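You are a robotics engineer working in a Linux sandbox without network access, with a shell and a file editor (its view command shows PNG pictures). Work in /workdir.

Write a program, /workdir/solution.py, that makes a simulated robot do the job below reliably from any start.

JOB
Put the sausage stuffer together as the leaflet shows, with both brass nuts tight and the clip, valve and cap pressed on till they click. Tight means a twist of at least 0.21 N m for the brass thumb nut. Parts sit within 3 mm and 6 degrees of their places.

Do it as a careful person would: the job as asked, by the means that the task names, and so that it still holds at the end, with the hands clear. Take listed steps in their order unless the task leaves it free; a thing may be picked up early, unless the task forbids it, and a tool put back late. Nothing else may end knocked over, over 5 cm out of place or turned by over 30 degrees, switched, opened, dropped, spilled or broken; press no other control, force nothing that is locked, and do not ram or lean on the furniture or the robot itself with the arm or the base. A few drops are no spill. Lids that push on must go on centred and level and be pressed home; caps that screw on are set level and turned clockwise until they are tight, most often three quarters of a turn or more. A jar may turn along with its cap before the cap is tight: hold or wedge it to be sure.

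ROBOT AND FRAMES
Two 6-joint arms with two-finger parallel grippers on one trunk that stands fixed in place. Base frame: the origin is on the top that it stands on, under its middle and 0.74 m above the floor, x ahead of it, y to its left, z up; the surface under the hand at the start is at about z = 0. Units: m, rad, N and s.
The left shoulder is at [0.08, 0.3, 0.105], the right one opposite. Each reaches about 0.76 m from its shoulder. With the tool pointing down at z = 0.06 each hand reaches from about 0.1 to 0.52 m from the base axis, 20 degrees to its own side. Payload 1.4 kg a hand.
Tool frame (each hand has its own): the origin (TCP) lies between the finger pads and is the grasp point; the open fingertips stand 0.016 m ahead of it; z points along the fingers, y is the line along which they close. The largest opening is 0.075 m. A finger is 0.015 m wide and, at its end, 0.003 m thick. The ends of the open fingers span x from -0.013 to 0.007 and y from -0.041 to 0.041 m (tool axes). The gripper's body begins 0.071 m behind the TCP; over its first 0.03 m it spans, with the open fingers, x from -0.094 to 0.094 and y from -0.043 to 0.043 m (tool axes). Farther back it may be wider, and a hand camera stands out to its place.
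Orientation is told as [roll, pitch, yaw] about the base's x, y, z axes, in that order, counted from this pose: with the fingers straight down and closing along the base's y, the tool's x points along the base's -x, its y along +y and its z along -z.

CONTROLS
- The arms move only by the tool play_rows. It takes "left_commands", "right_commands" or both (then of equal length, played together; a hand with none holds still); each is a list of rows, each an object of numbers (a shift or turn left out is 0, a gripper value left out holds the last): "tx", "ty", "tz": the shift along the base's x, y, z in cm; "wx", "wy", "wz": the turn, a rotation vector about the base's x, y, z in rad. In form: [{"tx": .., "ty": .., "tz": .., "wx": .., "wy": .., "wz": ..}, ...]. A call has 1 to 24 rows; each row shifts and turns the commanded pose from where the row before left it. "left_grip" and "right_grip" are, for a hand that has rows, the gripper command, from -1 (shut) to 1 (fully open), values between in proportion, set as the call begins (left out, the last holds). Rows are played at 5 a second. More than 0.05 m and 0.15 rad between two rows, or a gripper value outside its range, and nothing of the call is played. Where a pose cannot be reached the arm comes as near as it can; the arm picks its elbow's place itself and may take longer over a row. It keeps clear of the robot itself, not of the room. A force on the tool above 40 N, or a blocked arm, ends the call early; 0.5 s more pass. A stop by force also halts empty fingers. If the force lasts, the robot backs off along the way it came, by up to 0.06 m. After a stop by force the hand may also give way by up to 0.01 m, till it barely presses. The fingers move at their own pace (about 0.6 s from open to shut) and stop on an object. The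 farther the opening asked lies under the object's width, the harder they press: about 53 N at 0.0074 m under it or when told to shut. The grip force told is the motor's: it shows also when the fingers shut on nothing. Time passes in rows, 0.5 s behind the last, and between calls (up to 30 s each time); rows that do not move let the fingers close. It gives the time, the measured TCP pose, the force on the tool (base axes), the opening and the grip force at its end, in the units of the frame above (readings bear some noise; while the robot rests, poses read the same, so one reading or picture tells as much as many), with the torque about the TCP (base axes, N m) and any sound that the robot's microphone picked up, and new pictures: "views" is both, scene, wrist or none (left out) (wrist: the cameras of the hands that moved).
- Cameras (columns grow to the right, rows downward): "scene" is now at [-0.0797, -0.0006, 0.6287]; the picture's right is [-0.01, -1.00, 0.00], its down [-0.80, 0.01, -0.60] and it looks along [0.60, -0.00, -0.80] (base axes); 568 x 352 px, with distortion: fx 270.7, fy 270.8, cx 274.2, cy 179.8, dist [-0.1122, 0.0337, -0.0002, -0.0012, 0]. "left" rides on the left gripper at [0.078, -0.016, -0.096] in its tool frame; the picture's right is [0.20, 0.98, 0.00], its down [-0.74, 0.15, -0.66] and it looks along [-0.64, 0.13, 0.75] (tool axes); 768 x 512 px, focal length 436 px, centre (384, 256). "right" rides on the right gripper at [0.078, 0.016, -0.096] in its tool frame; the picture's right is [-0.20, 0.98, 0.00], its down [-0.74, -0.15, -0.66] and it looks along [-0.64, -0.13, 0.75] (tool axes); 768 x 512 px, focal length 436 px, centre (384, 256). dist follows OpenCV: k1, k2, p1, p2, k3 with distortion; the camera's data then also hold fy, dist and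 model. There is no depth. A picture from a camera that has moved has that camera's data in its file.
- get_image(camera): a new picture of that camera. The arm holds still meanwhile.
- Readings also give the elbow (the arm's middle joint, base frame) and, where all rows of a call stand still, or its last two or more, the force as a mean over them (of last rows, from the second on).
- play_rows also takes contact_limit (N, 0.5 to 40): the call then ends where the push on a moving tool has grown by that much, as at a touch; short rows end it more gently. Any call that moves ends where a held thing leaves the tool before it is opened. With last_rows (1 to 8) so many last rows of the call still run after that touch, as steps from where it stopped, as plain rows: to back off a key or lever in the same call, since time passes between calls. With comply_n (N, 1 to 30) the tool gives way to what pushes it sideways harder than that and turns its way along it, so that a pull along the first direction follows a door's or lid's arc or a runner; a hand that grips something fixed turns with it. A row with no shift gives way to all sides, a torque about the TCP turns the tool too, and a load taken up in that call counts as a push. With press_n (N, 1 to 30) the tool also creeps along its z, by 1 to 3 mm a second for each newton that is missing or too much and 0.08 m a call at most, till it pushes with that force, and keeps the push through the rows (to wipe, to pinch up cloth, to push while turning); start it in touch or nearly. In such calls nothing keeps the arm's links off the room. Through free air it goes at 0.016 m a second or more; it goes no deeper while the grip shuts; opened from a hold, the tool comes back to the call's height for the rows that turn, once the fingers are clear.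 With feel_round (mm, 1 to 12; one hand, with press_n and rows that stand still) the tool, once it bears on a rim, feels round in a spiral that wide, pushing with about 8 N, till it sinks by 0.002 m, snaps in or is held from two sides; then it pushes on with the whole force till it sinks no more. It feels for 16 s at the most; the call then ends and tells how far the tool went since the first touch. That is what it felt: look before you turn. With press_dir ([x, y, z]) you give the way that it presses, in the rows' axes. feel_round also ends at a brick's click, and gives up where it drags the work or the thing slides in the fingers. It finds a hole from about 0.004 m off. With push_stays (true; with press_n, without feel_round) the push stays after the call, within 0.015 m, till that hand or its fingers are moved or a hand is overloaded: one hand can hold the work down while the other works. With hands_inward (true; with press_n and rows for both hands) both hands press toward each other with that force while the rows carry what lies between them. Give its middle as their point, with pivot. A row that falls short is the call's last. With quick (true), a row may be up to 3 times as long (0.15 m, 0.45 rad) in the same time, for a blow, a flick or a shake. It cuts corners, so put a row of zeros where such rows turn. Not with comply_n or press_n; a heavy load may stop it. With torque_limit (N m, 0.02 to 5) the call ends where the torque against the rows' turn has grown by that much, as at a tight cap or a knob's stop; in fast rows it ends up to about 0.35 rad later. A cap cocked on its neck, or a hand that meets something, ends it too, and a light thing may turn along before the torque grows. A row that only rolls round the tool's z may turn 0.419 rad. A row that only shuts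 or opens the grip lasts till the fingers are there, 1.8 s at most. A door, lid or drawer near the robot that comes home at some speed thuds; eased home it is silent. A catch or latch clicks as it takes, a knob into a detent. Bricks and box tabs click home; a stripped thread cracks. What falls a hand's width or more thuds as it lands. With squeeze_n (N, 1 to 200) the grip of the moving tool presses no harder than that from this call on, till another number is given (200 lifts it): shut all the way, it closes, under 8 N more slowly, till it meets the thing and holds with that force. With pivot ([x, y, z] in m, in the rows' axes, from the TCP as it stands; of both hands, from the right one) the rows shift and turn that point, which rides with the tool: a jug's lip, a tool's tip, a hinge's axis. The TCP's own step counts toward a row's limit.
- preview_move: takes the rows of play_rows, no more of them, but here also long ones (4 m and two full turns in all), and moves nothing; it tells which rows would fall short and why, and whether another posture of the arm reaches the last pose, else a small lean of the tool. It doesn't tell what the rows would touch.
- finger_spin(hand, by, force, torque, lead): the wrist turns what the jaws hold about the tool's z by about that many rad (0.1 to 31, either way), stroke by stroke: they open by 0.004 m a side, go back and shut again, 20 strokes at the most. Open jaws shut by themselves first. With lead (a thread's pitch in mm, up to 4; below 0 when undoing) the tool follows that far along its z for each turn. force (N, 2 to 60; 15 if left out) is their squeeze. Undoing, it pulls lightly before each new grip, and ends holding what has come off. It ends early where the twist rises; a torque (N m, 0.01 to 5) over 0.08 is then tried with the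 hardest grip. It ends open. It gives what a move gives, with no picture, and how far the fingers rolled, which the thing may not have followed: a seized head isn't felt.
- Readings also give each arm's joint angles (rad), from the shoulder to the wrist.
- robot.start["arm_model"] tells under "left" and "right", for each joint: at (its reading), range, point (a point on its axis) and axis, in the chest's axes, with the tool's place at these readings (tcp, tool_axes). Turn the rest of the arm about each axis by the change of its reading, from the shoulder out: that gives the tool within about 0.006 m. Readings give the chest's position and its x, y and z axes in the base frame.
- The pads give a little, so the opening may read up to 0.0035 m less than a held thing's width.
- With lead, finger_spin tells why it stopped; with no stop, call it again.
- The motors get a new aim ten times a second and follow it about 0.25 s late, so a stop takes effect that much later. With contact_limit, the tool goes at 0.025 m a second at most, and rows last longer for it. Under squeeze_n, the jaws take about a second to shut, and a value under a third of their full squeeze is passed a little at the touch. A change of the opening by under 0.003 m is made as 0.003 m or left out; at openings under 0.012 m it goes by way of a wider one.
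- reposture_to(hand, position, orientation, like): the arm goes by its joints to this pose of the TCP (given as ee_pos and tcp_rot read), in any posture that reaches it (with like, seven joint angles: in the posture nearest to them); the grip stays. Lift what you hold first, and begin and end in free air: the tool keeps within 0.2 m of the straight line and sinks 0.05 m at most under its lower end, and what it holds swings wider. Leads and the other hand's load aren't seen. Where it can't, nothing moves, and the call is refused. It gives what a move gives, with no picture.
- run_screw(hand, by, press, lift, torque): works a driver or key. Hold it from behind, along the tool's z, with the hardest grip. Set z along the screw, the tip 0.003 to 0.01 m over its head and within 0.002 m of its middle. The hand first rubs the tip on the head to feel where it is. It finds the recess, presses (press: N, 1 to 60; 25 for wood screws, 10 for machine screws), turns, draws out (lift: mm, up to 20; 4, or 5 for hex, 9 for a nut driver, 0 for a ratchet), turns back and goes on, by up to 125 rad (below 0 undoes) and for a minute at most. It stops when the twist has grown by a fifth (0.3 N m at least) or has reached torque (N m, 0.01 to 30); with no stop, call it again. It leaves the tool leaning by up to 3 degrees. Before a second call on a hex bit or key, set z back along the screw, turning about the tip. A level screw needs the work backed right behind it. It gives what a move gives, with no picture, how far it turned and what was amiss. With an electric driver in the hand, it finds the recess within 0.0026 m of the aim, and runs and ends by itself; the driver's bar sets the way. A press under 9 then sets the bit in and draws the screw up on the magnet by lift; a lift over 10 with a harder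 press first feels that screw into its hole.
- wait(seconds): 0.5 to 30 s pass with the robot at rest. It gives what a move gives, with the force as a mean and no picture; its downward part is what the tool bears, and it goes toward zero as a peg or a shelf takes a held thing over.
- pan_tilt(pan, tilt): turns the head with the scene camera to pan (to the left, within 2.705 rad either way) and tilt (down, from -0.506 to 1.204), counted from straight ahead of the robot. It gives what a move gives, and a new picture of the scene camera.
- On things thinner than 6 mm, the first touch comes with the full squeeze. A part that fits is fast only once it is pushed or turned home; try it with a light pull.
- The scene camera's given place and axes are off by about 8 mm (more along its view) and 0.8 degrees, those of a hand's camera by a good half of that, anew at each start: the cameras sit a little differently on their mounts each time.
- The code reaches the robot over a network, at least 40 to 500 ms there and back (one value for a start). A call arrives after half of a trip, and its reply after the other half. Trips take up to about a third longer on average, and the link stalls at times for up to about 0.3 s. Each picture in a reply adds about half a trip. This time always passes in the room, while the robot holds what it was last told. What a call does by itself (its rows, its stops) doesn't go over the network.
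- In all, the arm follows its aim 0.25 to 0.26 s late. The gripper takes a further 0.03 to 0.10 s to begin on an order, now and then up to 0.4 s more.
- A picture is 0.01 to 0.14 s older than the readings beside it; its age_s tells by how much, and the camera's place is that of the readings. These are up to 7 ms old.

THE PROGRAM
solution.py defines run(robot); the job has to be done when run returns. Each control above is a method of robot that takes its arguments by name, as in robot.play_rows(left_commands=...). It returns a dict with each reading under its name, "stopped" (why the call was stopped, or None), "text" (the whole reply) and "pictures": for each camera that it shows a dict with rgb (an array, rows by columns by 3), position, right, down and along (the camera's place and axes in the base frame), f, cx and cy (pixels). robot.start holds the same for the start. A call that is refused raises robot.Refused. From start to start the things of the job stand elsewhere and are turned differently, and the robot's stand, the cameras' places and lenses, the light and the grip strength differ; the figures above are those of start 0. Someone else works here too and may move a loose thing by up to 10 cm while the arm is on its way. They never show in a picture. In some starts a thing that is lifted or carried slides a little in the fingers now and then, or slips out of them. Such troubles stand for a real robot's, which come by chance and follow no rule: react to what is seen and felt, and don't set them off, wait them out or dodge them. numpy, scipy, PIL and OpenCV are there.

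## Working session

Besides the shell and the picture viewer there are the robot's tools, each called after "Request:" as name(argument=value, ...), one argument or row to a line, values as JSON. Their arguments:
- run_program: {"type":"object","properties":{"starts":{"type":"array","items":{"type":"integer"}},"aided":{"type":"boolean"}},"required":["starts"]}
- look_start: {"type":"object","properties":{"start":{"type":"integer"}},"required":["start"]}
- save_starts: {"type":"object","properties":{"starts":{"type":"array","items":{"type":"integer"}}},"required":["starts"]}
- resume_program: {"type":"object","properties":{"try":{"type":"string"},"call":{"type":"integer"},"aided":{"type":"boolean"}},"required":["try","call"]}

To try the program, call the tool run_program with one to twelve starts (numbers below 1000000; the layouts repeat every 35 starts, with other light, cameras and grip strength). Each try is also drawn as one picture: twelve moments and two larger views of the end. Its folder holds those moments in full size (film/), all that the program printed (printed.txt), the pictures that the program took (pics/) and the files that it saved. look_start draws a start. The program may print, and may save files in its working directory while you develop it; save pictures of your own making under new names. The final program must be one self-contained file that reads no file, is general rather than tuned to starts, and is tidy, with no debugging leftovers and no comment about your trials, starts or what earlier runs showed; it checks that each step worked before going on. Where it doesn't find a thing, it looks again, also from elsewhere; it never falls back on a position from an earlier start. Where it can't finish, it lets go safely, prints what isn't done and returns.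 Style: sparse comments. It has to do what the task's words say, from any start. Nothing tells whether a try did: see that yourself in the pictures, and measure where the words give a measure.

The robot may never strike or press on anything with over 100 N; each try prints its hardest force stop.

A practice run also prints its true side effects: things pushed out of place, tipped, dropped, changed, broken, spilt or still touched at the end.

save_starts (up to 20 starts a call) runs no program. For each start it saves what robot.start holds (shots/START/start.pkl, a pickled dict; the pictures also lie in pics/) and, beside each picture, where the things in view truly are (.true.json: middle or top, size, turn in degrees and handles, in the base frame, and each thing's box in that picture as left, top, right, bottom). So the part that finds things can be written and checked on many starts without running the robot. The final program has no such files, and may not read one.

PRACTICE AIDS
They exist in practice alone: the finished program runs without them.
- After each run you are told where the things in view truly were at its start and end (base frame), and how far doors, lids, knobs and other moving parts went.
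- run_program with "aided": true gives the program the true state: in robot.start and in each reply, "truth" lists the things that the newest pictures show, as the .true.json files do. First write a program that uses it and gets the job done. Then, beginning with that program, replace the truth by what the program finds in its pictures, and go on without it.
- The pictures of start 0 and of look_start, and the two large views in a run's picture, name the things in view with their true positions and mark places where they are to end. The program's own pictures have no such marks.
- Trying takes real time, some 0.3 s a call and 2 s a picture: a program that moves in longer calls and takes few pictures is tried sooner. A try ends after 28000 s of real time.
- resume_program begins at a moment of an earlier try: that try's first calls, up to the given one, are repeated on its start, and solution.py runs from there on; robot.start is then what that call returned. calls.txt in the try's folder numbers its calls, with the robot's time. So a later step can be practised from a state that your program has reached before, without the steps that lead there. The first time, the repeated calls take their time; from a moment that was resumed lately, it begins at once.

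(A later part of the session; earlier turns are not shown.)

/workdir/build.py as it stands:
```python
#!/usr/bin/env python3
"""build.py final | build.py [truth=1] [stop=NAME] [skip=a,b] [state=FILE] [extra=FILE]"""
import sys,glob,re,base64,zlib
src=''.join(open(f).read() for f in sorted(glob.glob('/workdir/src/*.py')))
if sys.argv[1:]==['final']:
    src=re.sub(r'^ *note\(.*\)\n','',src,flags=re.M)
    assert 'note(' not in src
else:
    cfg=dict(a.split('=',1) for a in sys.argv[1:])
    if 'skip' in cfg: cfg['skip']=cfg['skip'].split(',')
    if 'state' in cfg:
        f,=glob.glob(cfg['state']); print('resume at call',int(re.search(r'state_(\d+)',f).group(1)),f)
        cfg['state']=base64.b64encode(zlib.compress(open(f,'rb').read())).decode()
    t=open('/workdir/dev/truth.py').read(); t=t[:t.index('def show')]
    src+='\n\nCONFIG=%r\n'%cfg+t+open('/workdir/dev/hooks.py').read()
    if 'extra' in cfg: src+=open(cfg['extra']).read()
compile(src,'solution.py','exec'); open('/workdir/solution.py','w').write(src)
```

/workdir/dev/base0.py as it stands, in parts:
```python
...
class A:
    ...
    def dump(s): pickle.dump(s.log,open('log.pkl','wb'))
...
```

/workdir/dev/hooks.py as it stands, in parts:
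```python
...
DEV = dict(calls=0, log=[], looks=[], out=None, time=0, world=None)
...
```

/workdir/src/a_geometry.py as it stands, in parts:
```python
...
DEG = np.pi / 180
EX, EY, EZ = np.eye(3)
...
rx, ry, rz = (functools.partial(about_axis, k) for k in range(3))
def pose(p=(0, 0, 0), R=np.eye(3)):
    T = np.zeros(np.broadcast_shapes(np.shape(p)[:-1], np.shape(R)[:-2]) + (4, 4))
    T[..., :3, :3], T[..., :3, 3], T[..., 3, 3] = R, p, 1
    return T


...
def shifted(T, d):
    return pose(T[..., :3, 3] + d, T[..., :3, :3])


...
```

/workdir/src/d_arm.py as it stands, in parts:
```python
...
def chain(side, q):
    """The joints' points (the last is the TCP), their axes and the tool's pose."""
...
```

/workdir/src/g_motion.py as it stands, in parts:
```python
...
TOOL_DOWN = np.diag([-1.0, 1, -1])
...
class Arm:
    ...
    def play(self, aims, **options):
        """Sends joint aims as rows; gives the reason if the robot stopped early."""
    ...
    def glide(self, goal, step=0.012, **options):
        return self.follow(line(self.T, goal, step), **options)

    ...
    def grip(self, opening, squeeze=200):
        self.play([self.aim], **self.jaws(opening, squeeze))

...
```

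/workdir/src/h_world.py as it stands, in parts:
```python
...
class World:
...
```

```bash
cd /workdir; cat dev/hooks.py dev/runs.py dev/lib.py dev/truth.py dev/o.py dev/c.py dev/l.sh dev/sub.py dev/offline.py dev/feas.py
```

```text
# ================================================================ dev hooks
import pickle, resource, time, traceback, base64, zlib, io
np.set_printoptions(linewidth=220, suppress=True, precision=2)
DEV = dict(calls=0, log=[], looks=[], out=None, time=0, world=None)


def note(*items):
    text = []
    for x in items:
        if isinstance(x, np.ndarray) and x.shape == (6,):
            x = '[%.1f %.1f %.1f | %.1f %.1f %.1f]' % (*x[:3] / MM, *x[3:] / DEG)
        elif isinstance(x, (float, np.floating)):
            x = '%.2f' % x
        text.append(str(x))
    if DEV['out']:
        DEV['out'].write('#%d %.0fs %s\n' % (DEV['calls'], DEV['time'], ' '.join(text)))
        DEV['out'].flush()


class Recorder:
    def __init__(self, robot):
        self.robot, self.start, self.Refused = robot, robot.start, robot.Refused
        self.keep('start', {}, robot.start)

    def keep(self, name, kw, reply):
        slim = dict(reply)
        slim['pictures'] = {k: {a: b for a, b in v.items() if a != 'rgb'} for k, v in reply.get('pictures', {}).items()}
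        DEV['log'].append((DEV['calls'], name, kw, slim))
        DEV['time'], DEV['reply'] = reply.get('time_s', DEV['time']), reply

    def __getattr__(self, name):
        def call(**kw):
            reply = getattr(self.robot, name)(**kw)
            DEV['calls'] += 1
            self.keep(name, kw, reply)
            odd = [t for t in reply['text'].splitlines() if not t.startswith(('left_', 'right_', 'left joi', 'right joi', 'time_s', 'chest', 'head', 'every row', 'stops so far'))]
            if odd and name != 'get_image':
                note('   reply:', re.sub('; the commanded pose now[^/]*', '', ' / '.join(odd))[:300])
            return reply
        return call


def snapshot(world):
    state = dict(P=world.belief.P, calls=DEV['calls'], floor=world.floor, head=world.head.local, arms=[], bodies=[])
    owners = [a.calibration for a in world.arms] + world.bodies
    for a in world.arms:
        state['arms'].append((a.calibration.values, a.calibration.q, a.calibration.slack, a.camera.local, a.aim, a.bias,
                              a.table_tone, a.doubt, world.bodies.index(a.held) if a.held else None,
                              getattr(a, 'grasped', None)))
    for b in world.bodies:
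        state['bodies'].append((b.local, owners.index(b.parent) if b.parent else None, b.known, b.fitted))
    return pickle.loads(pickle.dumps(state))


def checkpoint(world, name):
    pickle.dump(snapshot(world), open('state_%04d_%s.pkl' % (DEV['calls'], name.replace(' ', '_')), 'wb'))


_look = World.look


def _logged_look(self, arm, *focus):
    before = snapshot(self)
    found = _look(self, arm, *focus)
    before['P'] = before['P'].astype(np.float32)
    DEV['looks'].append((DEV['calls'], arm.name, [self.bodies.index(b) for b in focus], before,
                         dict(snapshot(self), P=None), [a.width for a in self.arms]))
    return found


World.look = _logged_look


def restore(world, state):
    owners = [a.calibration for a in world.arms] + world.bodies
    world.belief.P, world.floor, world.head.local, DEV['calls'] = state['P'], state['floor'], state['head'], state['calls']
    for a, s in zip(world.arms, state['arms']):
        (a.calibration.values, a.calibration.q, a.calibration.slack, a.camera.local, a.aim, a.bias, a.table_tone,
         a.doubt, held, a.grasped) = s
        a.calibration.cached = None
        a.held = None if held is None else world.bodies[held]
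    for b, (b.local, parent, b.known, b.fitted) in zip(world.bodies, state['bodies']):
        b.parent = None if parent is None else owners[parent]


_measure = World.measure


def _logged_measure(self, picture, camera, body, slack=0, least_length=40):
    global sight
    keep, plain = [], sight
    sight = lambda *a: keep.append(plain(*a)) or keep[-1]
    before = body.T
    try:
        there = _measure(self, picture, camera, body, slack, least_length)
    finally:
        sight = plain
    s = keep[-1]
    if s is not None and s.length and there is not None and (least_length <= 40 or not there):
        note('      saw' if there else '      MISSED', body.kind, 'sup %.2f col %.2f len %d sur %.1f' % (
            s.support, s.colour, s.length, s.surprise), twist_between(before, body.T) if there else '')
    return there


World.measure = _logged_measure


def discover_by_truth(world, picture, camera):
    things = DEV['reply']['truth']
    for t in things['things'] if isinstance(things, dict) else things:
        if t['name'] not in TN:
            continue
        kind, poses = truth_poses(t)
        if any(b.known and b.kind == kind and (kind != 'nut' or norm(b.middle - t['centre']) < 0.02) for b in world.bodies):
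            continue
        body = next((b for b in world.bodies if b.kind == kind and not b.known), None)
        if body is None:
            continue
        best = None
        for T in poses if len(poses) > 1 else []:
            body.set_down(T, (1.5, 1.5, 0.5), (0.5, 0.5, 12))
            g = camera.guess().inverse() @ body.guess()
            s = sight(picture, body.shape, g.T, world.belief.covariance(g), world.blockers(camera.T, body))
            if s and s.support > 0.4 and (best is None or s.merit > best[0]):
                best = s.merit, T
        body.known = False
        if best or len(poses) == 1:
            body.set_down(best[1] if best else poses[0], (2, 2, 0.4), (0.4, 0.4, 10 if best else 2))
            world.measure(picture, camera, body)


_do_step, _run, _survey = do_step, run, survey


def do_step(world, step):
    if step.body.fitted:
        return
    checkpoint(world, step.name)
    if step.name == CONFIG.get('stop'):
        raise KeyboardInterrupt
    note('=====', step.name)
    _do_step(world, step)


def survey(world):
    DEV['world'] = world
    if CONFIG.get('state'):
        restore(world, pickle.loads(zlib.decompress(base64.b64decode(CONFIG['state']))))
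    else:
        _survey(world)
        for b in world.bodies:
            note('found', b.kind, b.known, b.middle / MM)
    for step in leaflet_steps(world):
        if step.name in CONFIG.get('skip', ()):
            step.body.fitted = True


if CONFIG.get('truth'):
    discover = discover_by_truth


def run(robot):
    DEV['out'] = open('log.txt', 'w')
    t0 = time.time()
    try:
        _run(Recorder(robot))
    except KeyboardInterrupt:
        pass
    except Exception:
        note(traceback.format_exc())
        print(traceback.format_exc().splitlines()[-1])
    print('calls', DEV['calls'], 'robot %.0fs real %.0fs cpu %.0fs' % (DEV['time'], time.time() - t0, time.process_time()),
          'MB', resource.getrusage(0).ru_maxrss >> 10)
    checkpoint(DEV['world'], 'end')
    pickle.dump(DEV['log'], open('log.pkl', 'wb'))
    pickle.dump(DEV['looks'], open('looks.pkl', 'wb'))
exec(open('/workdir/dev/lib.py').read())
_h=open('/workdir/dev/hooks.py').read(); DEV={}
exec(_h[_h.index('def restore'):_h.index('_measure = World')])
def rundir(n): return glob.glob('/workdir/runs/%s*'%n)[0]
class Run:
    class Refused(Exception): pass
    def __init__(s,n):
        s.d=rundir(n); s.log=pickle.load(open(s.d+'/log.pkl','rb')); s.k=0
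        files=sorted(glob.glob(s.d+'/pics/*.png'),key=lambda f:int(os.path.basename(f).split('_')[0])); s.files={}
        by={}
        for f in files: by.setdefault(os.path.basename(f)[:-4].split('_')[1],[]).append((f,json.load(open(f[:-4]+'.json'))))
        for c,name,kw,r in s.log:
            for cam,p in r['pictures'].items():
                while by.get(cam):
                    f,j=by[cam].pop(0)
                    if abs(np.array(j['position'])-p['position']).max()<1e-6 and abs(np.array(j['along'])-p['along']).max()<1e-6: s.files[c,cam]=f; break
        s.byc={c:(name,kw,r) for c,name,kw,r in s.log}
        s.start=s.reply(0)
        if not s.start['pictures']: s.start['pictures']=pickle.load(open('/workdir/shots/0/start.pkl','rb'))['pictures']
        if os.path.exists(s.d+'/looks.pkl'): s.looks={l[0]:l for l in pickle.load(open(s.d+'/looks.pkl','rb'))}
    def reply(s,c):
        r=dict(s.byc[c][2]); r['pictures']={cam:dict(p,rgb=cv2.imread(s.files[c,cam])[...,::-1]) for cam,p in r['pictures'].items()}; return r
    def __getattr__(s,name):
        if name not in ('play_rows','get_image','pan_tilt','wait'): raise AttributeError(name)
        def call(**kw):
            s.k+=1; assert s.log[s.k][1]==name,(s.k,name); return s.reply(s.log[s.k][0])
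        return call
    def world(s,c,after=True):
        """world, arm and picture of the look at call c"""
        _,name,focus,st0,st1,widths=s.looks[c]; w=World(s)
        restore(w,pickle.loads(pickle.dumps(dict(st1 if after else st0,P=st0['P'].astype(float)))))
        for a,x in zip(w.arms,widths): a.width=x
        arm=w.arms[name=='right']; pic=Picture(s.reply(c)['pictures'][name],arm.table_tone)
        if not arm.held: pic.blank(pic.silhouette(hand_mesh(arm.gap_mm),inv(arm.camera.local)))
        w.focus=[w.bodies[i] for i in focus]
        return w,arm,pic
    def overlay(s,c,kinds=None,size=(700,470),full=False,plain=False,gain=1.3):
        w,arm,pic=s.world(c); V=inv(arm.camera.T)
        bs=[b for b in w.bodies if b.known and (b.kind in kinds if kinds else full or b in w.focus)]
        items=[(b.shape.mesh,V@b.T) for b in bs]; bl=w.blockers(arm.camera.T)
        box=(0,0,*pic.size) if full else None
        if not full:
            px=Edges(pic,*items[0],[]).pixels if not kinds else np.concatenate([Edges(pic,m,T,[]).pixels for b,(m,T) in zip(bs,items) if b.kind==kinds[0]])
            if not kinds: px=Edges(pic,w.focus[0].shape.mesh,V@w.focus[0].T,[]).pixels
            box=(*(px.min(0)-25),*(px.max(0)+25)) if len(px) else None
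        return show(pic,[] if plain else items,size,gain,False,bl,box)
def state(n,name='end',width=None):
    R=Run(n); w=World(R); restore(w,pickle.load(open(glob.glob(R.d+'/state_*%s.pkl'%name)[0],'rb')))
    c=int(os.path.basename(glob.glob(R.d+'/state_*%s.pkl'%name)[0]).split('_')[1])
    for k in range(c,-1,-1):
        if k in R.byc and 'left_width' in R.byc[k][2]: break
    for a in w.arms: a.width=R.byc[k][2][a.name+'_width']
    return R,w
import sys,os,pickle,json,glob,time
os.environ.setdefault('OMP_NUM_THREADS','1'); os.environ.setdefault('OPENBLAS_NUM_THREADS','1')
for f in sorted(glob.glob('/workdir/src/*.py')): exec(compile(open(f).read(),f,'exec'))
sys.path.insert(0,'/workdir/dev')
from mont import *
np.set_printoptions(linewidth=200,suppress=True,precision=2)
exec(open('/workdir/dev/truth.py').read())
def note(*a): pass
TN={'stuffer frame':'frame','parts board':'board','filled barrel':'barrel','drip pan':'pan','stuffing horn':'horn','horn clip':'clip','piston':'piston','air valve':'valve','gear yoke':'yoke','crank':'crank','rod cap':'cap','brass thumb nut':'nut','toothed rod':'rod','leaflet':'leaflet'}
def truth_poses(t):
    n=TN[t['name']]; s=shapes()[n]; tilt=t.get('tilt',0); R=rz(t['yaw']*DEG)
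    if n=='horn': Rs=[R@rx(7.2*DEG)]
    elif n=='leaflet': return n,[pose(np.array(t['centre'])*[1,1,0],R)@pose((0,-.0965,0))]
    elif tilt>150: Rs=[R@UPSIDE_DOWN]
    elif tilt>60: Rs=[R@rz(a)@ON_SIDE for a in np.arange(12)*np.pi/6]
    else: Rs=[R]
    return n,[pose(t['centre'],R)@pose(-s.mesh.centre) for R in Rs]
def show(pic,items,size=(400,300),gain=1.3,rot180=True,blockers=(),box=None):
    px=np.concatenate([Edges(pic,m,T,[b for b in list(items)+list(blockers) if b[0] is not m]).pixels for m,T in items]+[np.zeros((0,2))])
    if box is None and not len(px): box=(0,0,*pic.size)
    lo,hi=(px.min(0)-15,px.max(0)+15) if box is None else (np.array(box[:2]),np.array(box[2:]))
    c=(lo+hi)/2; w,h=size; s=min(w/(hi-lo)[0],h/(hi-lo)[1],5)
    im=crop(pic.rgb,c,w,h,s,rot=False,gain=gain).copy()
    for u in (px-c)*s+[w/2,h/2]: cv2.circle(im,tuple((u*16).astype(int)),12,(0,255,0),-1,cv2.LINE_AA,4)
    return im[::-1,::-1] if rot180 else im
def why(w,arm,T,opening,ignore=()):
    balls=np.r_[placed_balls(T,hand_balls(round(opening/MM))),link_balls(arm.side,inverse(arm.side,T))[2:]]
    d={'floor':(balls[:,2]-balls[:,3]).min()}
    for b in w.bodies:
        if b.known and b not in ignore:
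            g=b.shape.distance(apply(inv(b.T),balls[:,:3]))-balls[:,3]; d[b.kind+str(w.bodies.index(b))]=g.min()
    k=sorted(d,key=d.get)[:2]; return ' '.join('%s %.1f'%(n,d[n]/MM) for n in k)+' all %.1f'%(w.clearance(arm,T[None],opening,ignore=ignore)[0]/MM)
COL={RED:(190,50,40),STEEL:(170,170,175),MEAT:(200,110,100),WHITE:(240,240,240),BLUE:(50,90,220),BRASS:(200,160,40),BLACK:(60,60,60),WOOD:(210,170,110),PAPER:(230,230,230),HOLE:(20,20,20)}
def render(items,eye,at,size=(500,400),f=700):
    z=unit(np.subtract(at,eye)); x=unit(np.cross(z,EZ+1e-3*EX)); C=inv(pose(eye,np.c_[x,np.cross(z,x),z]))
    im=np.full((size[1],size[0],3),120,np.uint8); zb=np.full(size[::-1],9.)
    for m,T in items:
        M=C@T; q=apply(M,m.quads); n=m.normals@M[:3,:3].T
        for Q,N,c in zip(q,n,m.colours):
            if (Q[:,2]<.02).any() or N@Q[0]>=0: continue
            px=Q[:,:2]/Q[:,2:]*f+np.array(size)/2; lo=np.clip(np.floor(px.min(0)).astype(int),0,size); hi=np.clip(np.ceil(px.max(0)).astype(int)+1,0,size)
            if (hi<=lo).any(): continue
            mk=np.zeros((hi-lo)[::-1],np.uint8); cv2.fillConvexPoly(mk,((px-lo)*8).round().astype(np.int32),1,8,3)
            yy,xx=np.nonzero(mk); yy+=lo[1]; xx+=lo[0]
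            d=(N@Q[0])/np.minimum(N[0]*(xx-size[0]/2)/f+N[1]*(yy-size[1]/2)/f+N[2],-1e-6); k=d<zb[yy,xx]
            zb[yy[k],xx[k]]=d[k]; im[yy[k],xx[k]]=np.array(COL[c])*(.55+.45*abs(N@unit((.3,-.6,-.7))))
    return im
def scene(w): return [(b.shape.mesh,b.T) for b in w.bodies if b.known]
exec(open('/workdir/dev/runs.py').read())
R=Run(sys.argv[1]); ims=[]; lab=[]
for a in sys.argv[2:]:
    c,*k=a.split(':'); k=k[0].split(',') if k else None; plain=c.endswith('p'); full=c.endswith('f'); c=int(c.rstrip('pf'))
    ims.append(R.overlay(c,k,(640,430),full=full,plain=plain)); lab.append(a)
mont(ims,min(3,len(ims)) if len(ims)!=4 else 2,labels=lab)
exec(open('/workdir/dev/runs.py').read())
R=Run(sys.argv[1]); n=sys.argv[2]
for c in range(int(sys.argv[3]),int(sys.argv[4])+1):
    name,kw,r=R.byc[c]
    if name=='get_image' : print(c,'img',kw['camera']); continue
    if n+'_joint angles' not in r: print(c,name); continue
    print(c,name[:6],[(k[0],len(v)) for k,v in kw.items() if 'commands' in k],{k:v for k,v in kw.items() if np.isscalar(v)},np.array(r[n+'_joint angles']),(np.array(r[n+'_ee_pos'])*1e3).round(1),'F',np.array(r[n+'_ft_force']),'T',np.array(r[n+'_ft_torque']),'S' if r['stopped'] else '')
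#!/bin/bash
# l.sh RUN [from-pattern] [all]
f=$(ls -d /workdir/runs/$1*|head -1)/log.txt
if [ -n "$3" ]; then cat $f; else grep -v "saw \|found \|^ *\^\|^ *~\|^    [a-zA-Z_]" $f; fi | sed -n "/${2:-.}/,\$p" | sed 's/File "solution.py", //' | cut -c1-170
def sub(p,*pairs):
    p='/workdir/'+(p if '/' in p else 'src/'+p); s=open(p).read()
    for a,b in zip(pairs[::2],pairs[1::2]):
        assert s.count(a)==1,(p,a,s.count(a)); s=s.replace(a,b)
    open(p,'w').write(s)
def between(p,a,b,new):
    p='/workdir/'+(p if '/' in p else 'src/'+p); s=open(p).read(); i=s.index(a); j=s.index(b,i) if b else len(s)
    open(p,'w').write(s[:i]+new+s[j:])
exec(open('/workdir/dev/lib.py').read())
import tab
class Fake:
    class Refused(Exception): pass
    def __init__(s,st): s.start=pickle.load(open(f'/workdir/shots/{st}/start.pkl','rb'))
ALL=json.load(open('/workdir/dev/layouts.json')) if os.path.exists('/workdir/dev/layouts.json') else {}
def setup(st):
    w=World(Fake(st)); things=ALL.get(str(st)) or tab.T[st]
    for t in things:
        if t['name'] not in TN: continue
        n,Ws=truth_poses(t); b=[b for b in w.bodies if b.kind==n and not b.known]
        if b: b[0].set_down(Ws[st%len(Ws)],1,1)
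    if not w['leaflet'].known: w['leaflet'].set_down(pose((.56,w['frame'].T[1,3],0),rz(-np.pi/2)),1,1)
    for a in w.arms: a.calibration.moved_to(np.array([-.5,-.35,1.2,1.2,1.57,0]))
    return w
exec(open('/workdir/dev/offline.py').read())
for st in map(int,sys.argv[1:]):
    if st==28: continue
    w=setup(st); out=[]; t0=time.time()
    for s in leaflet_steps(w):
        b=s.body; txt=s.name.split()[-1][:4]; t1=time.time()
        if not b.known: txt+='?'
        else:
          for hop in range(4):
            m=plan_move(w,b,s.seat,s.rise)
            if m is None: txt+=':FAIL'; break
            txt+=':'+('' if m.body is b else m.body.kind+'-')+m.hold.arm.name[0].upper()+'%d'%(np.degrees(np.arccos(-m.hold.tool[2,2]))+.5)
            if m.stopover is None: break
            m.body.set_down(m.stopover,1,1); txt+='>'
        if time.time()-t1>8: txt+='(%ds)'%(time.time()-t1)
        out.append(txt); b.put(Guess(s.seat),spread(1,1),s.parent); b.known=b.fitted=True
    print(st,' '.join(out),'%.0fs'%(time.time()-t0),flush=True)
```

```bash
cd /workdir; ls runs | tail -30; ls runs/019_start12*; ls pics | head; dev/l.sh 019_start12 "= valve" | head -90
```

```text
003_start0
004_start0
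005_start0
006_start9
007_start12
007_start27
008_start27
009_start12
010_start12
011_start12
012_start11
013_start11
014_start11
014_start12
014_start9
015_start12
016_start11
016_start12
016_start5
016_start9
017_start12
017_start3
017_start5
017_start9
018_start0
018_start1
019_start12
019_start3
019_start5
019_start9
calls.txt
film
film.png
log.pkl
log.txt
looks.pkl
pics
printed.txt
solution.py
state_0055_drip_pan.pkl
state_0095_barrel.pkl
state_0134_horn.pkl
state_0202_clip.pkl
state_0245_piston.pkl
state_0285_valve.pkl
state_0416_yoke.pkl
state_0467_first_nut.pkl
state_0543_end.pkl
state_0543_second_nut.pkl
#285 512s ===== valve
#285 512s move valve right True
#292 532s pick valve [-0.3 0.1 0.0 | 0.0 0.0 -0.3] opening 24.00
#294 534s       MISSED board sup 0.39 col 0.62 len 993 sur 8.9 
#294 534s pick valve [-0.1 0.2 0.1 | 0.0 0.1 -0.2] opening 24.00
#296 539s at grasp [ 0.32 -0.28  0.32]
#297 540s width 12.50 14
#299 542s       MISSED nut sup 0.37 col 0.89 len 452 sur 2.3 
#304 552s put down [-0.37 -0.47 -0.05]
#307 557s move valve right False
#311 567s pick valve [-0.0 0.1 0.0 | 0.2 0.0 -0.2] opening 21.00
#313 569s pick valve [-0.0 0.0 0.1 | 0.1 0.0 -0.1] opening 21.00
#314 572s    reply: stopped in row 3 (right hand): the force on the tool changed by as much as was asked
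#316 574s    reply: stopped in row 3 (right hand): the force on the tool changed by as much as was asked
#318 576s    reply: stopped in row 2 (right hand): the force on the tool changed by as much as was asked
#319 577s at grasp [-4.74 -0.11 16.87]
#319 577s TROUBLE the fingers did not get round the valve
#321 579s move valve right False
#325 588s pick valve [-0.0 -0.1 0.0 | -0.0 0.1 0.0] opening 21.00
#328 591s pick valve [0.5 -0.4 0.5 | 0.1 -0.0 -0.2] opening 21.00
#329 593s    reply: stopped in row 2 (right hand): the force on the tool changed by as much as was asked
#331 596s    reply: stopped in row 3 (right hand): the force on the tool changed by as much as was asked
#333 598s    reply: stopped in row 1 (right hand): the force on the tool changed by as much as was asked
#334 599s at grasp [-6.81 -0.7  28.99]
#334 599s TROUBLE the fingers did not get round the valve
#336 601s move valve right False
#340 609s pick valve [-0.1 0.1 0.0 | -0.0 -0.0 0.0] opening 21.00
#343 612s pick valve [0.2 -0.5 0.4 | 0.0 -0.0 -0.0] opening 21.00
#344 615s    reply: stopped in row 3 (right hand): the force on the tool changed by as much as was asked
#346 617s    reply: stopped in row 3 (right hand): the force on the tool changed by as much as was asked
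#348 619s    reply: stopped in row 2 (right hand): the force on the tool changed by as much as was asked
#349 620s at grasp [-10.29  -3.68  26.37]
#349 620s TROUBLE the fingers did not get round the valve
#351 622s move valve right False
#355 630s pick valve [-0.0 -0.0 0.1 | -0.0 0.0 0.0] opening 21.00
#358 634s pick valve [0.2 -0.8 0.3 | -0.0 -0.1 0.0] opening 21.00
#359 636s    reply: stopped in row 3 (right hand): the force on the tool changed by as much as was asked
#361 638s    reply: stopped in row 3 (right hand): the force on the tool changed by as much as was asked
#363 641s    reply: stopped in row 1 (right hand): the force on the tool changed by as much as was asked
#364 642s at grasp [-5.84 -5.96 20.5 ]
#364 642s TROUBLE the fingers did not get round the valve
#366 644s move valve right False
#370 652s pick valve [-0.3 -0.2 -0.1 | 0.0 -0.1 -0.0] opening 21.00
#372 655s       MISSED nut sup 0.36 col 0.47 len 793 sur 7.0 
#372 655s pick valve [-0.2 -0.1 -0.0 | -0.0 -0.1 0.1] opening 21.00
#374 659s at grasp [-0.38 -0.27  0.3 ]
#375 660s width 12.50 14
#390 688s look valve [0.2 -0.5 12.2 | 0.1 -0.3 -0.0]
#393 691s look valve [-0.7 0.6 9.4 | 0.2 0.2 -0.0]
#396 695s       MISSED piston sup 0.67 col 0.97 len 676 sur 30.5 
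#396 695s look valve [-0.1 2.0 5.7 | 1.2 0.6 -0.0]
#396 695s probe False [-0.1 2.0 5.7 | 1.2 0.6 -0.0] in by -0.92
#399 698s look valve [-1.2 1.9 14.0 | 0.1 0.2 0.0]
#401 701s       MISSED barrel sup 0.89 col 0.79 len 786 sur 38.0 
#402 701s look valve [-0.1 -0.9 6.5 | -0.2 -0.5 0.0]
#403 704s    reply: heard: snap
#405 704s look valve [0.3 0.9 0.8 | 0.5 -0.2 0.0]
#405 704s probe False [0.3 0.9 0.8 | 0.5 -0.2 0.0] in by 3.98
#406 707s slid False [-0.3 0.3 0.3 | 0.2 -0.1 -0.0]
#407 710s    reply: stops so far: 1, the hardest at 41 N / stopped in row 8 (right hand): the force on the tool passed its limit at 41 N (the readings are from after the 
#408 711s    reply: stops so far: 1, the hardest at 41 N
#408 711s pressed 28 [1.0 5.7 4.8 | 6.1 4.4 -0.0] 2 [-2.9 -4.2  2.7]
#410 711s       MISSED piston sup 0.42 col 0.98 len 699 sur 26.7 
#410 711s       MISSED horn sup 0.16 col 0.98 len 200 sur 0.1 
#410 711s look valve [-0.1 3.5 1.5 | 4.3 5.5 -0.0]
#411 714s    reply: stops so far: 1, the hardest at 41 N
#412 716s    reply: stops so far: 1, the hardest at 41 N
#414 716s       MISSED barrel sup 0.36 col 0.73 len 904 sur 5.8 
#414 716s       MISSED piston sup 0.64 col 0.96 len 709 sur 65.5 
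#414 716s       MISSED horn sup 0.15 col 0.97 len 247 sur 0.5 
#414 716s       MISSED valve sup 0.20 col 0.43 len 70 sur 0.1 
#414 716s look valve [1.8 3.7 -5.5 | 3.3 5.3 -0.0]
#416 723s    reply: stops so far: 1, the hardest at 41 N
#416 723s ===== yoke
#416 723s move yoke right False
#419 730s    reply: stops so far: 1, the hardest at 41 N
#420 732s    reply: stops so far: 1, the hardest at 41 N
#421 732s pick yoke [0.1 -0.1 -0.1 | -0.0 -0.1 -0.0] opening 67.60
#422 735s    reply: stops so far: 1, the hardest at 41 N
#423 735s pick yoke [-0.0 0.1 -0.0 | 0.0 -0.1 0.0] opening 67.60
#424 737s    reply: stops so far: 1, the hardest at 41 N
#425 739s    reply: stops so far: 1, the hardest at 41 N
#425 739s at grasp [ 0.77  0.31 -0.72]
#426 741s    reply: stops so far: 1, the hardest at 41 N
#426 741s width 53.90 53.60
#427 743s    reply: stops so far: 1, the hardest at 41 N
#431 750s    reply: stops so far: 1, the hardest at 41 N
#432 756s    reply: stops so far: 1, the hardest at 41 N
#435 762s    reply: stops so far: 1, the hardest at 41 N
#436 764s    reply: stops so far: 1, the hardest at 41 N
```

View /workdir/start0/pics/000_scene.png

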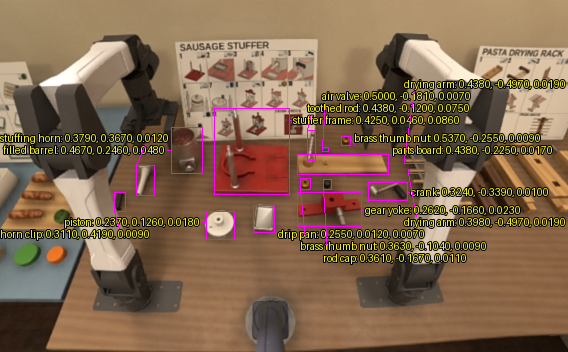

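```bash
cd /workdir; sed -i 's/odd = \[t for t in reply\[.text.\].splitlines() if not t.startswith((/odd = [t for t in reply["text"].splitlines() if not t.startswith(("stops so far", /' dev/hooks.py; grep -n "odd =" dev/hooks.py; dev/l.sh 019_start12 "= first nut" | grep -v "stops so far: 1, the hardest at 41 N$" | head -70; python3 dev/c.py 019_start12 right 305 320
```

```text
38:            odd = [t for t in reply["text"].splitlines() if not t.startswith(("stops so far", 'left_', 'right_', 'left joi', 'right joi', 'time_s', 'chest', 'head', 'every row', 'stops so far'))]
#467 800s ===== first nut
#467 800s move nut right False
#472 810s pick nut [0.1 0.2 -0.2 | 0.0 -0.0 -0.0] opening 41.40
#474 813s pick nut [0.3 -0.1 -0.3 | 0.0 0.0 -0.0] opening 41.40
#476 817s at grasp [ 0.26 -0.09 -0.52]
#477 818s width 27.00 27.40
#492 844s       MISSED horn sup 0.39 col 0.96 len 141 sur 7.2 
#492 844s look first nut [-1.6 1.2 29.7 | 0.6 0.5 -0.0]
#494 848s       MISSED barrel sup 0.22 col 0.85 len 170 sur 2.2 
#494 848s       MISSED yoke sup 0.81 col 0.62 len 2636 sur 31.5 
#495 848s       MISSED horn sup 0.27 col 0.96 len 140 sur 4.1 
#495 848s look first nut [-0.8 0.7 18.9 | -0.1 -0.1 -0.0]
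#496 851s    reply: stops so far: 1, the hardest at 41 N / stopped in row 4 (right hand): the force on the tool changed by as much as was asked
#498 852s       MISSED frame sup 0.65 col 0.19 len 189 sur 0.0 
#498 852s       MISSED frame sup 0.31 col 0.73 len 344 sur 19.6 
#499 852s       MISSED horn sup 0.27 col 0.96 len 140 sur 4.0 
#499 852s look first nut [-1.0 1.0 16.4 | 0.4 0.3 0.0]
#499 852s probe True [-1.0 1.0 16.4 | 0.4 0.3 0.0] in by 1.25
#503 856s       MISSED horn sup 0.21 col 0.98 len 140 sur 2.6 
#503 856s look first nut [0.4 0.5 24.7 | -0.2 -0.3 -0.0]
#506 859s       MISSED horn sup 0.21 col 0.98 len 140 sur 2.7 
#506 859s look first nut [1.2 0.0 17.4 | -0.4 -0.6 -0.0]
#508 862s       MISSED frame sup 0.69 col 0.12 len 202 sur 0.1 
#508 862s       MISSED frame sup 0.28 col 0.51 len 343 sur 27.4 
#509 862s       MISSED horn sup 0.23 col 0.97 len 140 sur 3.3 
#509 862s look first nut [0.1 -0.0 10.2 | -0.2 -0.3 0.0]
#509 862s probe False [0.1 -0.0 10.2 | -0.2 -0.3 0.0] in by 7.53
#510 865s slid False [1.0 0.1 5.1 | 0.5 0.3 -0.0]
#512 868s pressed 5 [1.2 0.8 5.2 | 1.0 0.4 -0.0] 2 [-5. -7. -3.]
#513 868s       MISSED frame sup 0.84 col 0.16 len 203 sur 0.7 
#513 868s       MISSED frame sup 0.36 col 0.58 len 332 sur 17.0 
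#514 868s       MISSED horn sup 0.20 col 0.97 len 140 sur 2.7 
#514 868s look first nut [0.1 0.2 7.5 | 0.8 0.4 -0.0]
#514 868s stroke 11 1
#515 872s turned None torque [-0.01 -0.15  0.07] width 27.00 [0.4 0.2 7.2 | 0.1 -0.0 0.0]
#516 872s       MISSED horn sup 0.20 col 0.91 len 140 sur 3.0 
#516 872s look [0.4 -0.1 7.2 | -0.0 0.0 0.0] [[0.388, 0.128, 0.171], [0.451, -0.192, 0.019]]
#516 872s stroke 11 1
#519 882s turned None torque [-0.13  0.    0.11] width 26.40 [-0.7 3.0 9.2 | 0.7 -0.0 0.0]
#520 882s       MISSED horn sup 0.22 col 0.93 len 140 sur 3.6 
#520 882s look [-0.2 0.6 7.2 | 0.5 0.1 0.0] [[0.388, 0.128, 0.171], [0.451, -0.192, 0.019]]
#520 882s stroke 11 1
#523 893s turned None torque [-0.16  0.03  0.12] width 27.30 [1.2 -3.3 3.2 | -0.9 -0.7 0.0]
#524 893s       MISSED horn sup 0.17 col 0.92 len 141 sur 2.3 
#524 893s look [1.0 -1.1 6.2 | -2.2 -0.7 0.0] [[0.388, 0.128, 0.171], [0.451, -0.192, 0.019]]
#524 893s stroke 11 1
#527 903s turned None torque [-0.14  0.11  0.11] width 27.00 [0.3 -1.0 2.6 | -0.1 -0.6 0.0]
#528 903s       MISSED horn sup 0.19 col 0.92 len 141 sur 2.5 
#528 903s look [0.7 0.2 5.8 | -1.2 0.3 0.0] [[0.388, 0.128, 0.171], [0.451, -0.192, 0.019]]
#528 903s stroke 11 1
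#531 914s turned None torque [-0.07  0.04  0.1 ] width 27.00 [0.2 -1.3 -1.2 | -0.8 -0.6 0.0]
#532 914s       MISSED horn sup 0.19 col 0.92 len 141 sur 2.5 
#532 914s look [0.9 -0.8 1.5 | -1.3 0.3 0.0] [[0.388, 0.128, 0.17], [0.451, -0.192, 0.019]]
#532 914s stroke 11 1
#535 922s    reply: stops so far: 1, the hardest at 41 N / stopped in row 4 (right hand): the torque grew by the amount asked; the commanded pose is now the measured one
#536 923s turned stopped in row 4 (right hand): the torque grew by the amount asked; the commanded pose is now the measured one torque [ 0.21 -0.18  0.12] width 27.00 [-2
#537 923s       MISSED horn sup 0.22 col 0.97 len 141 sur 2.9 
#537 923s look [-1.6 -0.1 5.6 | 0.3 3.2 -0.0] [[0.388, 0.128, 0.17], [0.451, -0.192, 0.019]]
#541 927s       MISSED horn sup 0.20 col 0.97 len 141 sur 2.6 
#541 927s look first nut [-1.2 0.0 6.7 | 0.1 0.8 -0.0]
305 play_r [('r', 1)] {'squeeze_n': 200, 'right_grip': np.float64(-0.24)} [-0.36  0.28  0.    1.93  0.95  1.61  1.78] [ 381.  -382.6   19. ] F [-0.4 -0.3 -0.6] T [ 0.    0.   -0.03] 
306 play_r [('r', 10)] {} [-0.36  0.23  0.    1.82  1.11  1.61  1.78] [ 381.2 -380.9   58.3] F [ 0.5 -1.7 -2.2] T [ 0.   -0.02  0.04] 
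307 img right
308 preview_move
309 preview_move
310 play_r [('r', 12)] {'squeeze_n': 200, 'right_grip': np.float64(-0.43999999999999995)} [-0.85  0.41  0.    1.8   1.19  0.94  1.22] [ 353.9 -433.6   75.2] F [ 0.7 -1.4  1.2] T [-0.06  0.05  0.  ] 
311 img right
312 play_r [('r', 7)] {} [-0.76  0.43  0.    1.94  0.99  0.91  1.31] [ 368.5 -404.1   38.8] F [-0.5  0.8  1.6] T [-0.08  0.04  0.05] 
313 img right
314 play_r [('r', 4)] {'contact_limit': 12} [-0.74  0.43  0.    1.96  0.95  0.91  1.33] [ 371.3 -399.8   33.7] F [-0.8  2.5  1.4] T [-0.11  0.07 -0.05] S
315 repost [] {'hand': 'right'} [-0.73  0.43  0.    1.96  0.95  0.91  1.33] [ 372.1 -398.6   33.6] F [-3.8  3.4  1.9] T [-0.05  0.03 -0.01] 
316 play_r [('r', 8)] {'contact_limit': 12} [-0.73  0.43  0.    1.96  0.95  0.91  1.34] [ 373.  -397.8   33.3] F [-3.2  4.1  1.3] T [-0.16  0.06 -0.01] S
317 repost [] {'hand': 'right'} [-0.73  0.43  0.    1.96  0.95  0.91  1.34] [ 373.3 -397.    33.6] F [ 0.4 -1.1  2.8] T [-0.21  0.15 -0.01] 
318 play_r [('r', 4)] {'contact_limit': 12} [-0.72  0.43  0.    1.96  0.94  0.91  1.35] [ 374.4 -396.    33.1] F [-3.2  3.9  2.9] T [-0.36  0.13 -0.02] S
319 repost [] {'hand': 'right'} [-0.72  0.43  0.    1.96  0.94  0.91  1.35] [ 374.6 -395.5   33.2] F [-2.4  0.2  3.4] T [-0.32  0.18 -0.04] 
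320 play_r [('r', 6)] {} [-0.8   0.41  0.    1.85  1.12  0.92  1.25] [ 363.  -417.7   65.1] F [-0.4  1.8 -1.3] T [ 0.   -0.02 -0.04] 
```

View /workdir/runs/019_start12/film.png

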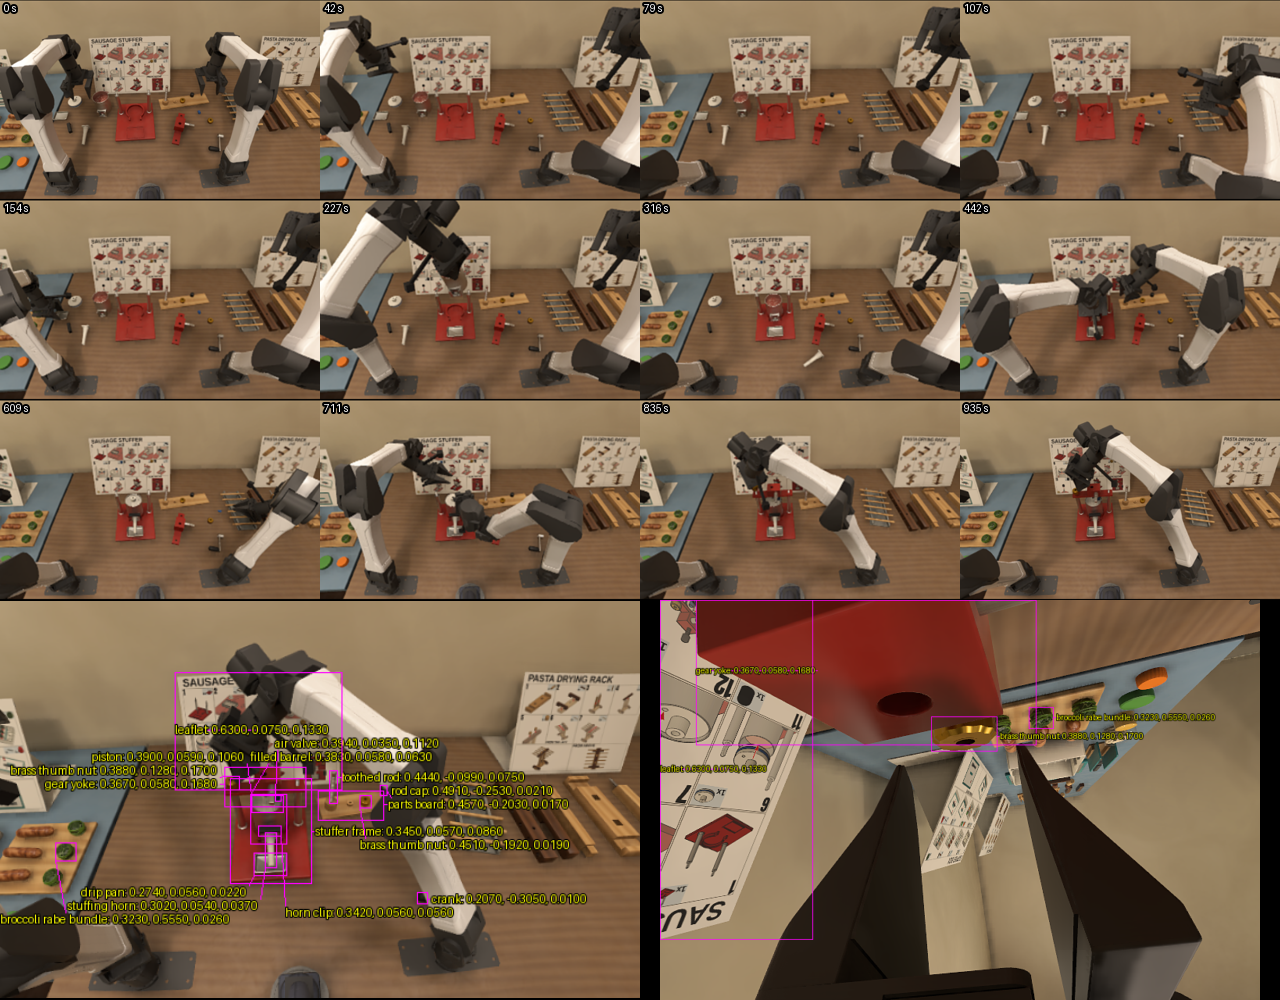

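```bash
cd /workdir; cat > dev/x_stiff.py <<'EOF'

def _run(robot):
    world = World(robot); DEV['world'] = world
    arm = world.arms[0]; rec = []
    rng = np.random.default_rng(0)
    arm.grip(0)
    for tilt, x, y in ((0, 0.22, 0.21), (35, 0.22, 0.12)):
        h = np.arctan2(y - 0.3, x - 0.06)
        T = pose((x, y, 0.05), rz(h) @ ry(-tilt * DEG) @ TOOL_DOWN)
        arm.glide(shifted(T, 0.08 * EZ), 0.03)
        arm.glide(T)
        arm.glide(shifted(T, -0.05 * EZ), 0.003, contact_limit=6)
        base = arm.aim
        points, axes, tool = chain(arm.side, arm.q)
        J = np.cross(axes, tool[:3, 3] - points[:6])
        guess = 1 / np.array([200, 200, 200, 60, 30, 30])
        for k in range(16):
            F = np.array([0, 0, -min(4 * k, 16)]) + (rng.uniform(-4, 4, 3) if k > 4 else 0)
            aim = base + guess * (J @ F) + (rng.uniform(-1, 1, 6) * [0, 0, 0, 0.005, 0.01, 0.02] if k > 4 else 0)
            stopped = arm.play([aim] * 3)
            rec.append((tilt, aim, arm.q, arm.force, arm.torque, stopped))
            if stopped:
                break
        arm.glide(shifted(T, 0.05 * EZ))
    pickle.dump(rec, open('rec.pkl', 'wb'))
EOF
python3 - <<'EOF'
import json
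for t in json.load(open('/workdir/dev/layouts.json'))['12']: print(t['name'],t['centre'])
EOF
./build.py extra=dev/x_stiff.py
```

```text
Traceback (most recent call last):
  File "<stdin>", line 2, in <module>
FileNotFoundError: [Errno 2] No such file or directory: '/workdir/dev/layouts.json'
```

```bash
cd /workdir; cat dev/tab.py; python3 - <<'EOF'
import sys; sys.path.insert(0,'/workdir/dev')
import tab
for t in tab.T[12]: print(t['name'],t['centre'])
EOF
```

```text
import json,glob,os,collections
T={}
for i in range(35):
    if not os.path.exists(f'shots/{i}'): continue
    d={}
    for f in glob.glob(f'shots/{i}/pics/*.true.json'):
        for t in json.load(open(f))['things']:
            d[(t['name'],tuple(t['centre']))]=t
    T[i]=list(d.values())
names=['stuffer frame','parts board','filled barrel','drip pan','stuffing horn','horn clip','piston','air valve','gear yoke','crank','rod cap','brass thumb nut']
if __name__=='__main__':
  for n in names:
    print(n, set(tuple(t['size']) for i in T for t in T[i] if t['name']==n))
    print('  '+' | '.join(f"{i}:{int(t['centre'][0]*1000)},{int(t['centre'][1]*1000)},{int(t['centre'][2]*1000)},{int(t['yaw'])}"+(f",t{t['tilt']}" if t['tilt'] else '') for i in T for t in T[i] if t['name']==n))
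  print(collections.Counter(t['name'] for i in T for t in T[i]))
stuffer frame [0.345, 0.057, 0.086]
drip pan [0.388, 0.44, 0.007]
filled barrel [0.425, 0.221, 0.048]
stuffing horn [0.271, 0.289, 0.012]
piston [0.481, 0.39, 0.018]
gear yoke [0.286, -0.17, 0.023]
toothed rod [0.444, -0.099, 0.075]
crank [0.207, -0.305, 0.01]
horn clip [0.315, 0.374, 0.009]
air valve [0.377, -0.269, 0.007]
brass thumb nut [0.322, -0.311, 0.009]
brass thumb nut [0.451, -0.192, 0.019]
rod cap [0.491, -0.253, 0.021]
parts board [0.457, -0.203, 0.017]
drying arm [0.398, -0.497, 0.019]
drying arm [0.438, -0.497, 0.019]
```

```bash
cd /workdir; sed -i 's/arm = world.arms\[0\]/arm = world.arms[1]/; s/((0, 0.22, 0.21), (35, 0.22, 0.12))/((0, 0.185, -0.08), (30, 0.185, -0.05))/; s/y - 0.3, x/y + 0.3, x/' dev/x_stiff.py; ./build.py extra=dev/x_stiff.py
```

```text
(no output)
```

Request:
run_program(
  starts=[12],
)

```text
start 12: the program ran to its end; ended at 73 s after 43 calls; force stops 0; side effects: none; picture: runs/020_start12/film.png
truly, at the start (base frame, m): stuffer frame middle [0.345, 0.057, 0.086], turned -89.0 degrees; drip pan middle [0.388, 0.44, 0.007], turned -89.0 degrees; filled barrel middle [0.425, 0.221, 0.048], turned -92.0 degrees; stuffing horn middle [0.271, 0.289, 0.012], turned -89.0 degrees; piston middle [0.481, 0.39, 0.018], turned -8.0 degrees; gear yoke middle [0.286, -0.17, 0.023], turned -19.0 degrees; toothed rod middle [0.444, -0.099, 0.075], turned -83.0 degrees; crank middle [0.207, -0.305, 0.01], turned 164.0 degrees; horn clip middle [0.315, 0.374, 0.009], turned 25.0 degrees; air valve middle [0.377, -0.269, 0.007], turned -173.0 degrees; brass thumb nut middle [0.322, -0.311, 0.009], turned 77.0 degrees; brass thumb nut middle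 [0.451, -0.192, 0.019], turned -19.0 degrees; rod cap middle [0.491, -0.253, 0.021], turned 58.0 degrees; parts board middle [0.457, -0.203, 0.017], turned -83.0 degrees; drying arm middle [0.398, -0.497, 0.019], turned -90.0 degrees; drying arm middle [0.438, -0.497, 0.019], turned -90.0 degrees
truly, at the end (base frame, m): stuffer frame middle [0.345, 0.057, 0.086], turned -89.0 degrees; drip pan middle [0.388, 0.44, 0.007], turned -89.0 degrees; filled barrel middle [0.425, 0.221, 0.048], turned -92.0 degrees; stuffing horn middle [0.271, 0.289, 0.012], turned -89.0 degrees; piston middle [0.481, 0.39, 0.018], turned -8.0 degrees; gear yoke middle [0.286, -0.17, 0.023], turned -19.0 degrees; toothed rod middle [0.444, -0.099, 0.075], turned -83.0 degrees; crank middle [0.207, -0.305, 0.01], turned 164.0 degrees; horn clip middle [0.315, 0.374, 0.009], turned 25.0 degrees; brass thumb nut middle [0.451, -0.192, 0.019], turned -19.0 degrees; rod cap middle [0.491, -0.253, 0.021], turned 58.0 degrees; broccoli rabe bundle middle [0.393, 0.555, 0.026], turned 50.0 degrees; broccoli rabe bundle middle [0.323, 0.555, 0.026], turned -20.0 degrees; broccoli rabe bundle middle [0.253, 0.555, 0.026], turned -90.0 degrees; leaflet middle [0.63, 0.075, 0.133], turned -90.0 degrees; parts board middle [0.457, -0.203, 0.017], turned -83.0 degrees
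calls 43 robot 73s real 55s cpu 2s MB 184
```

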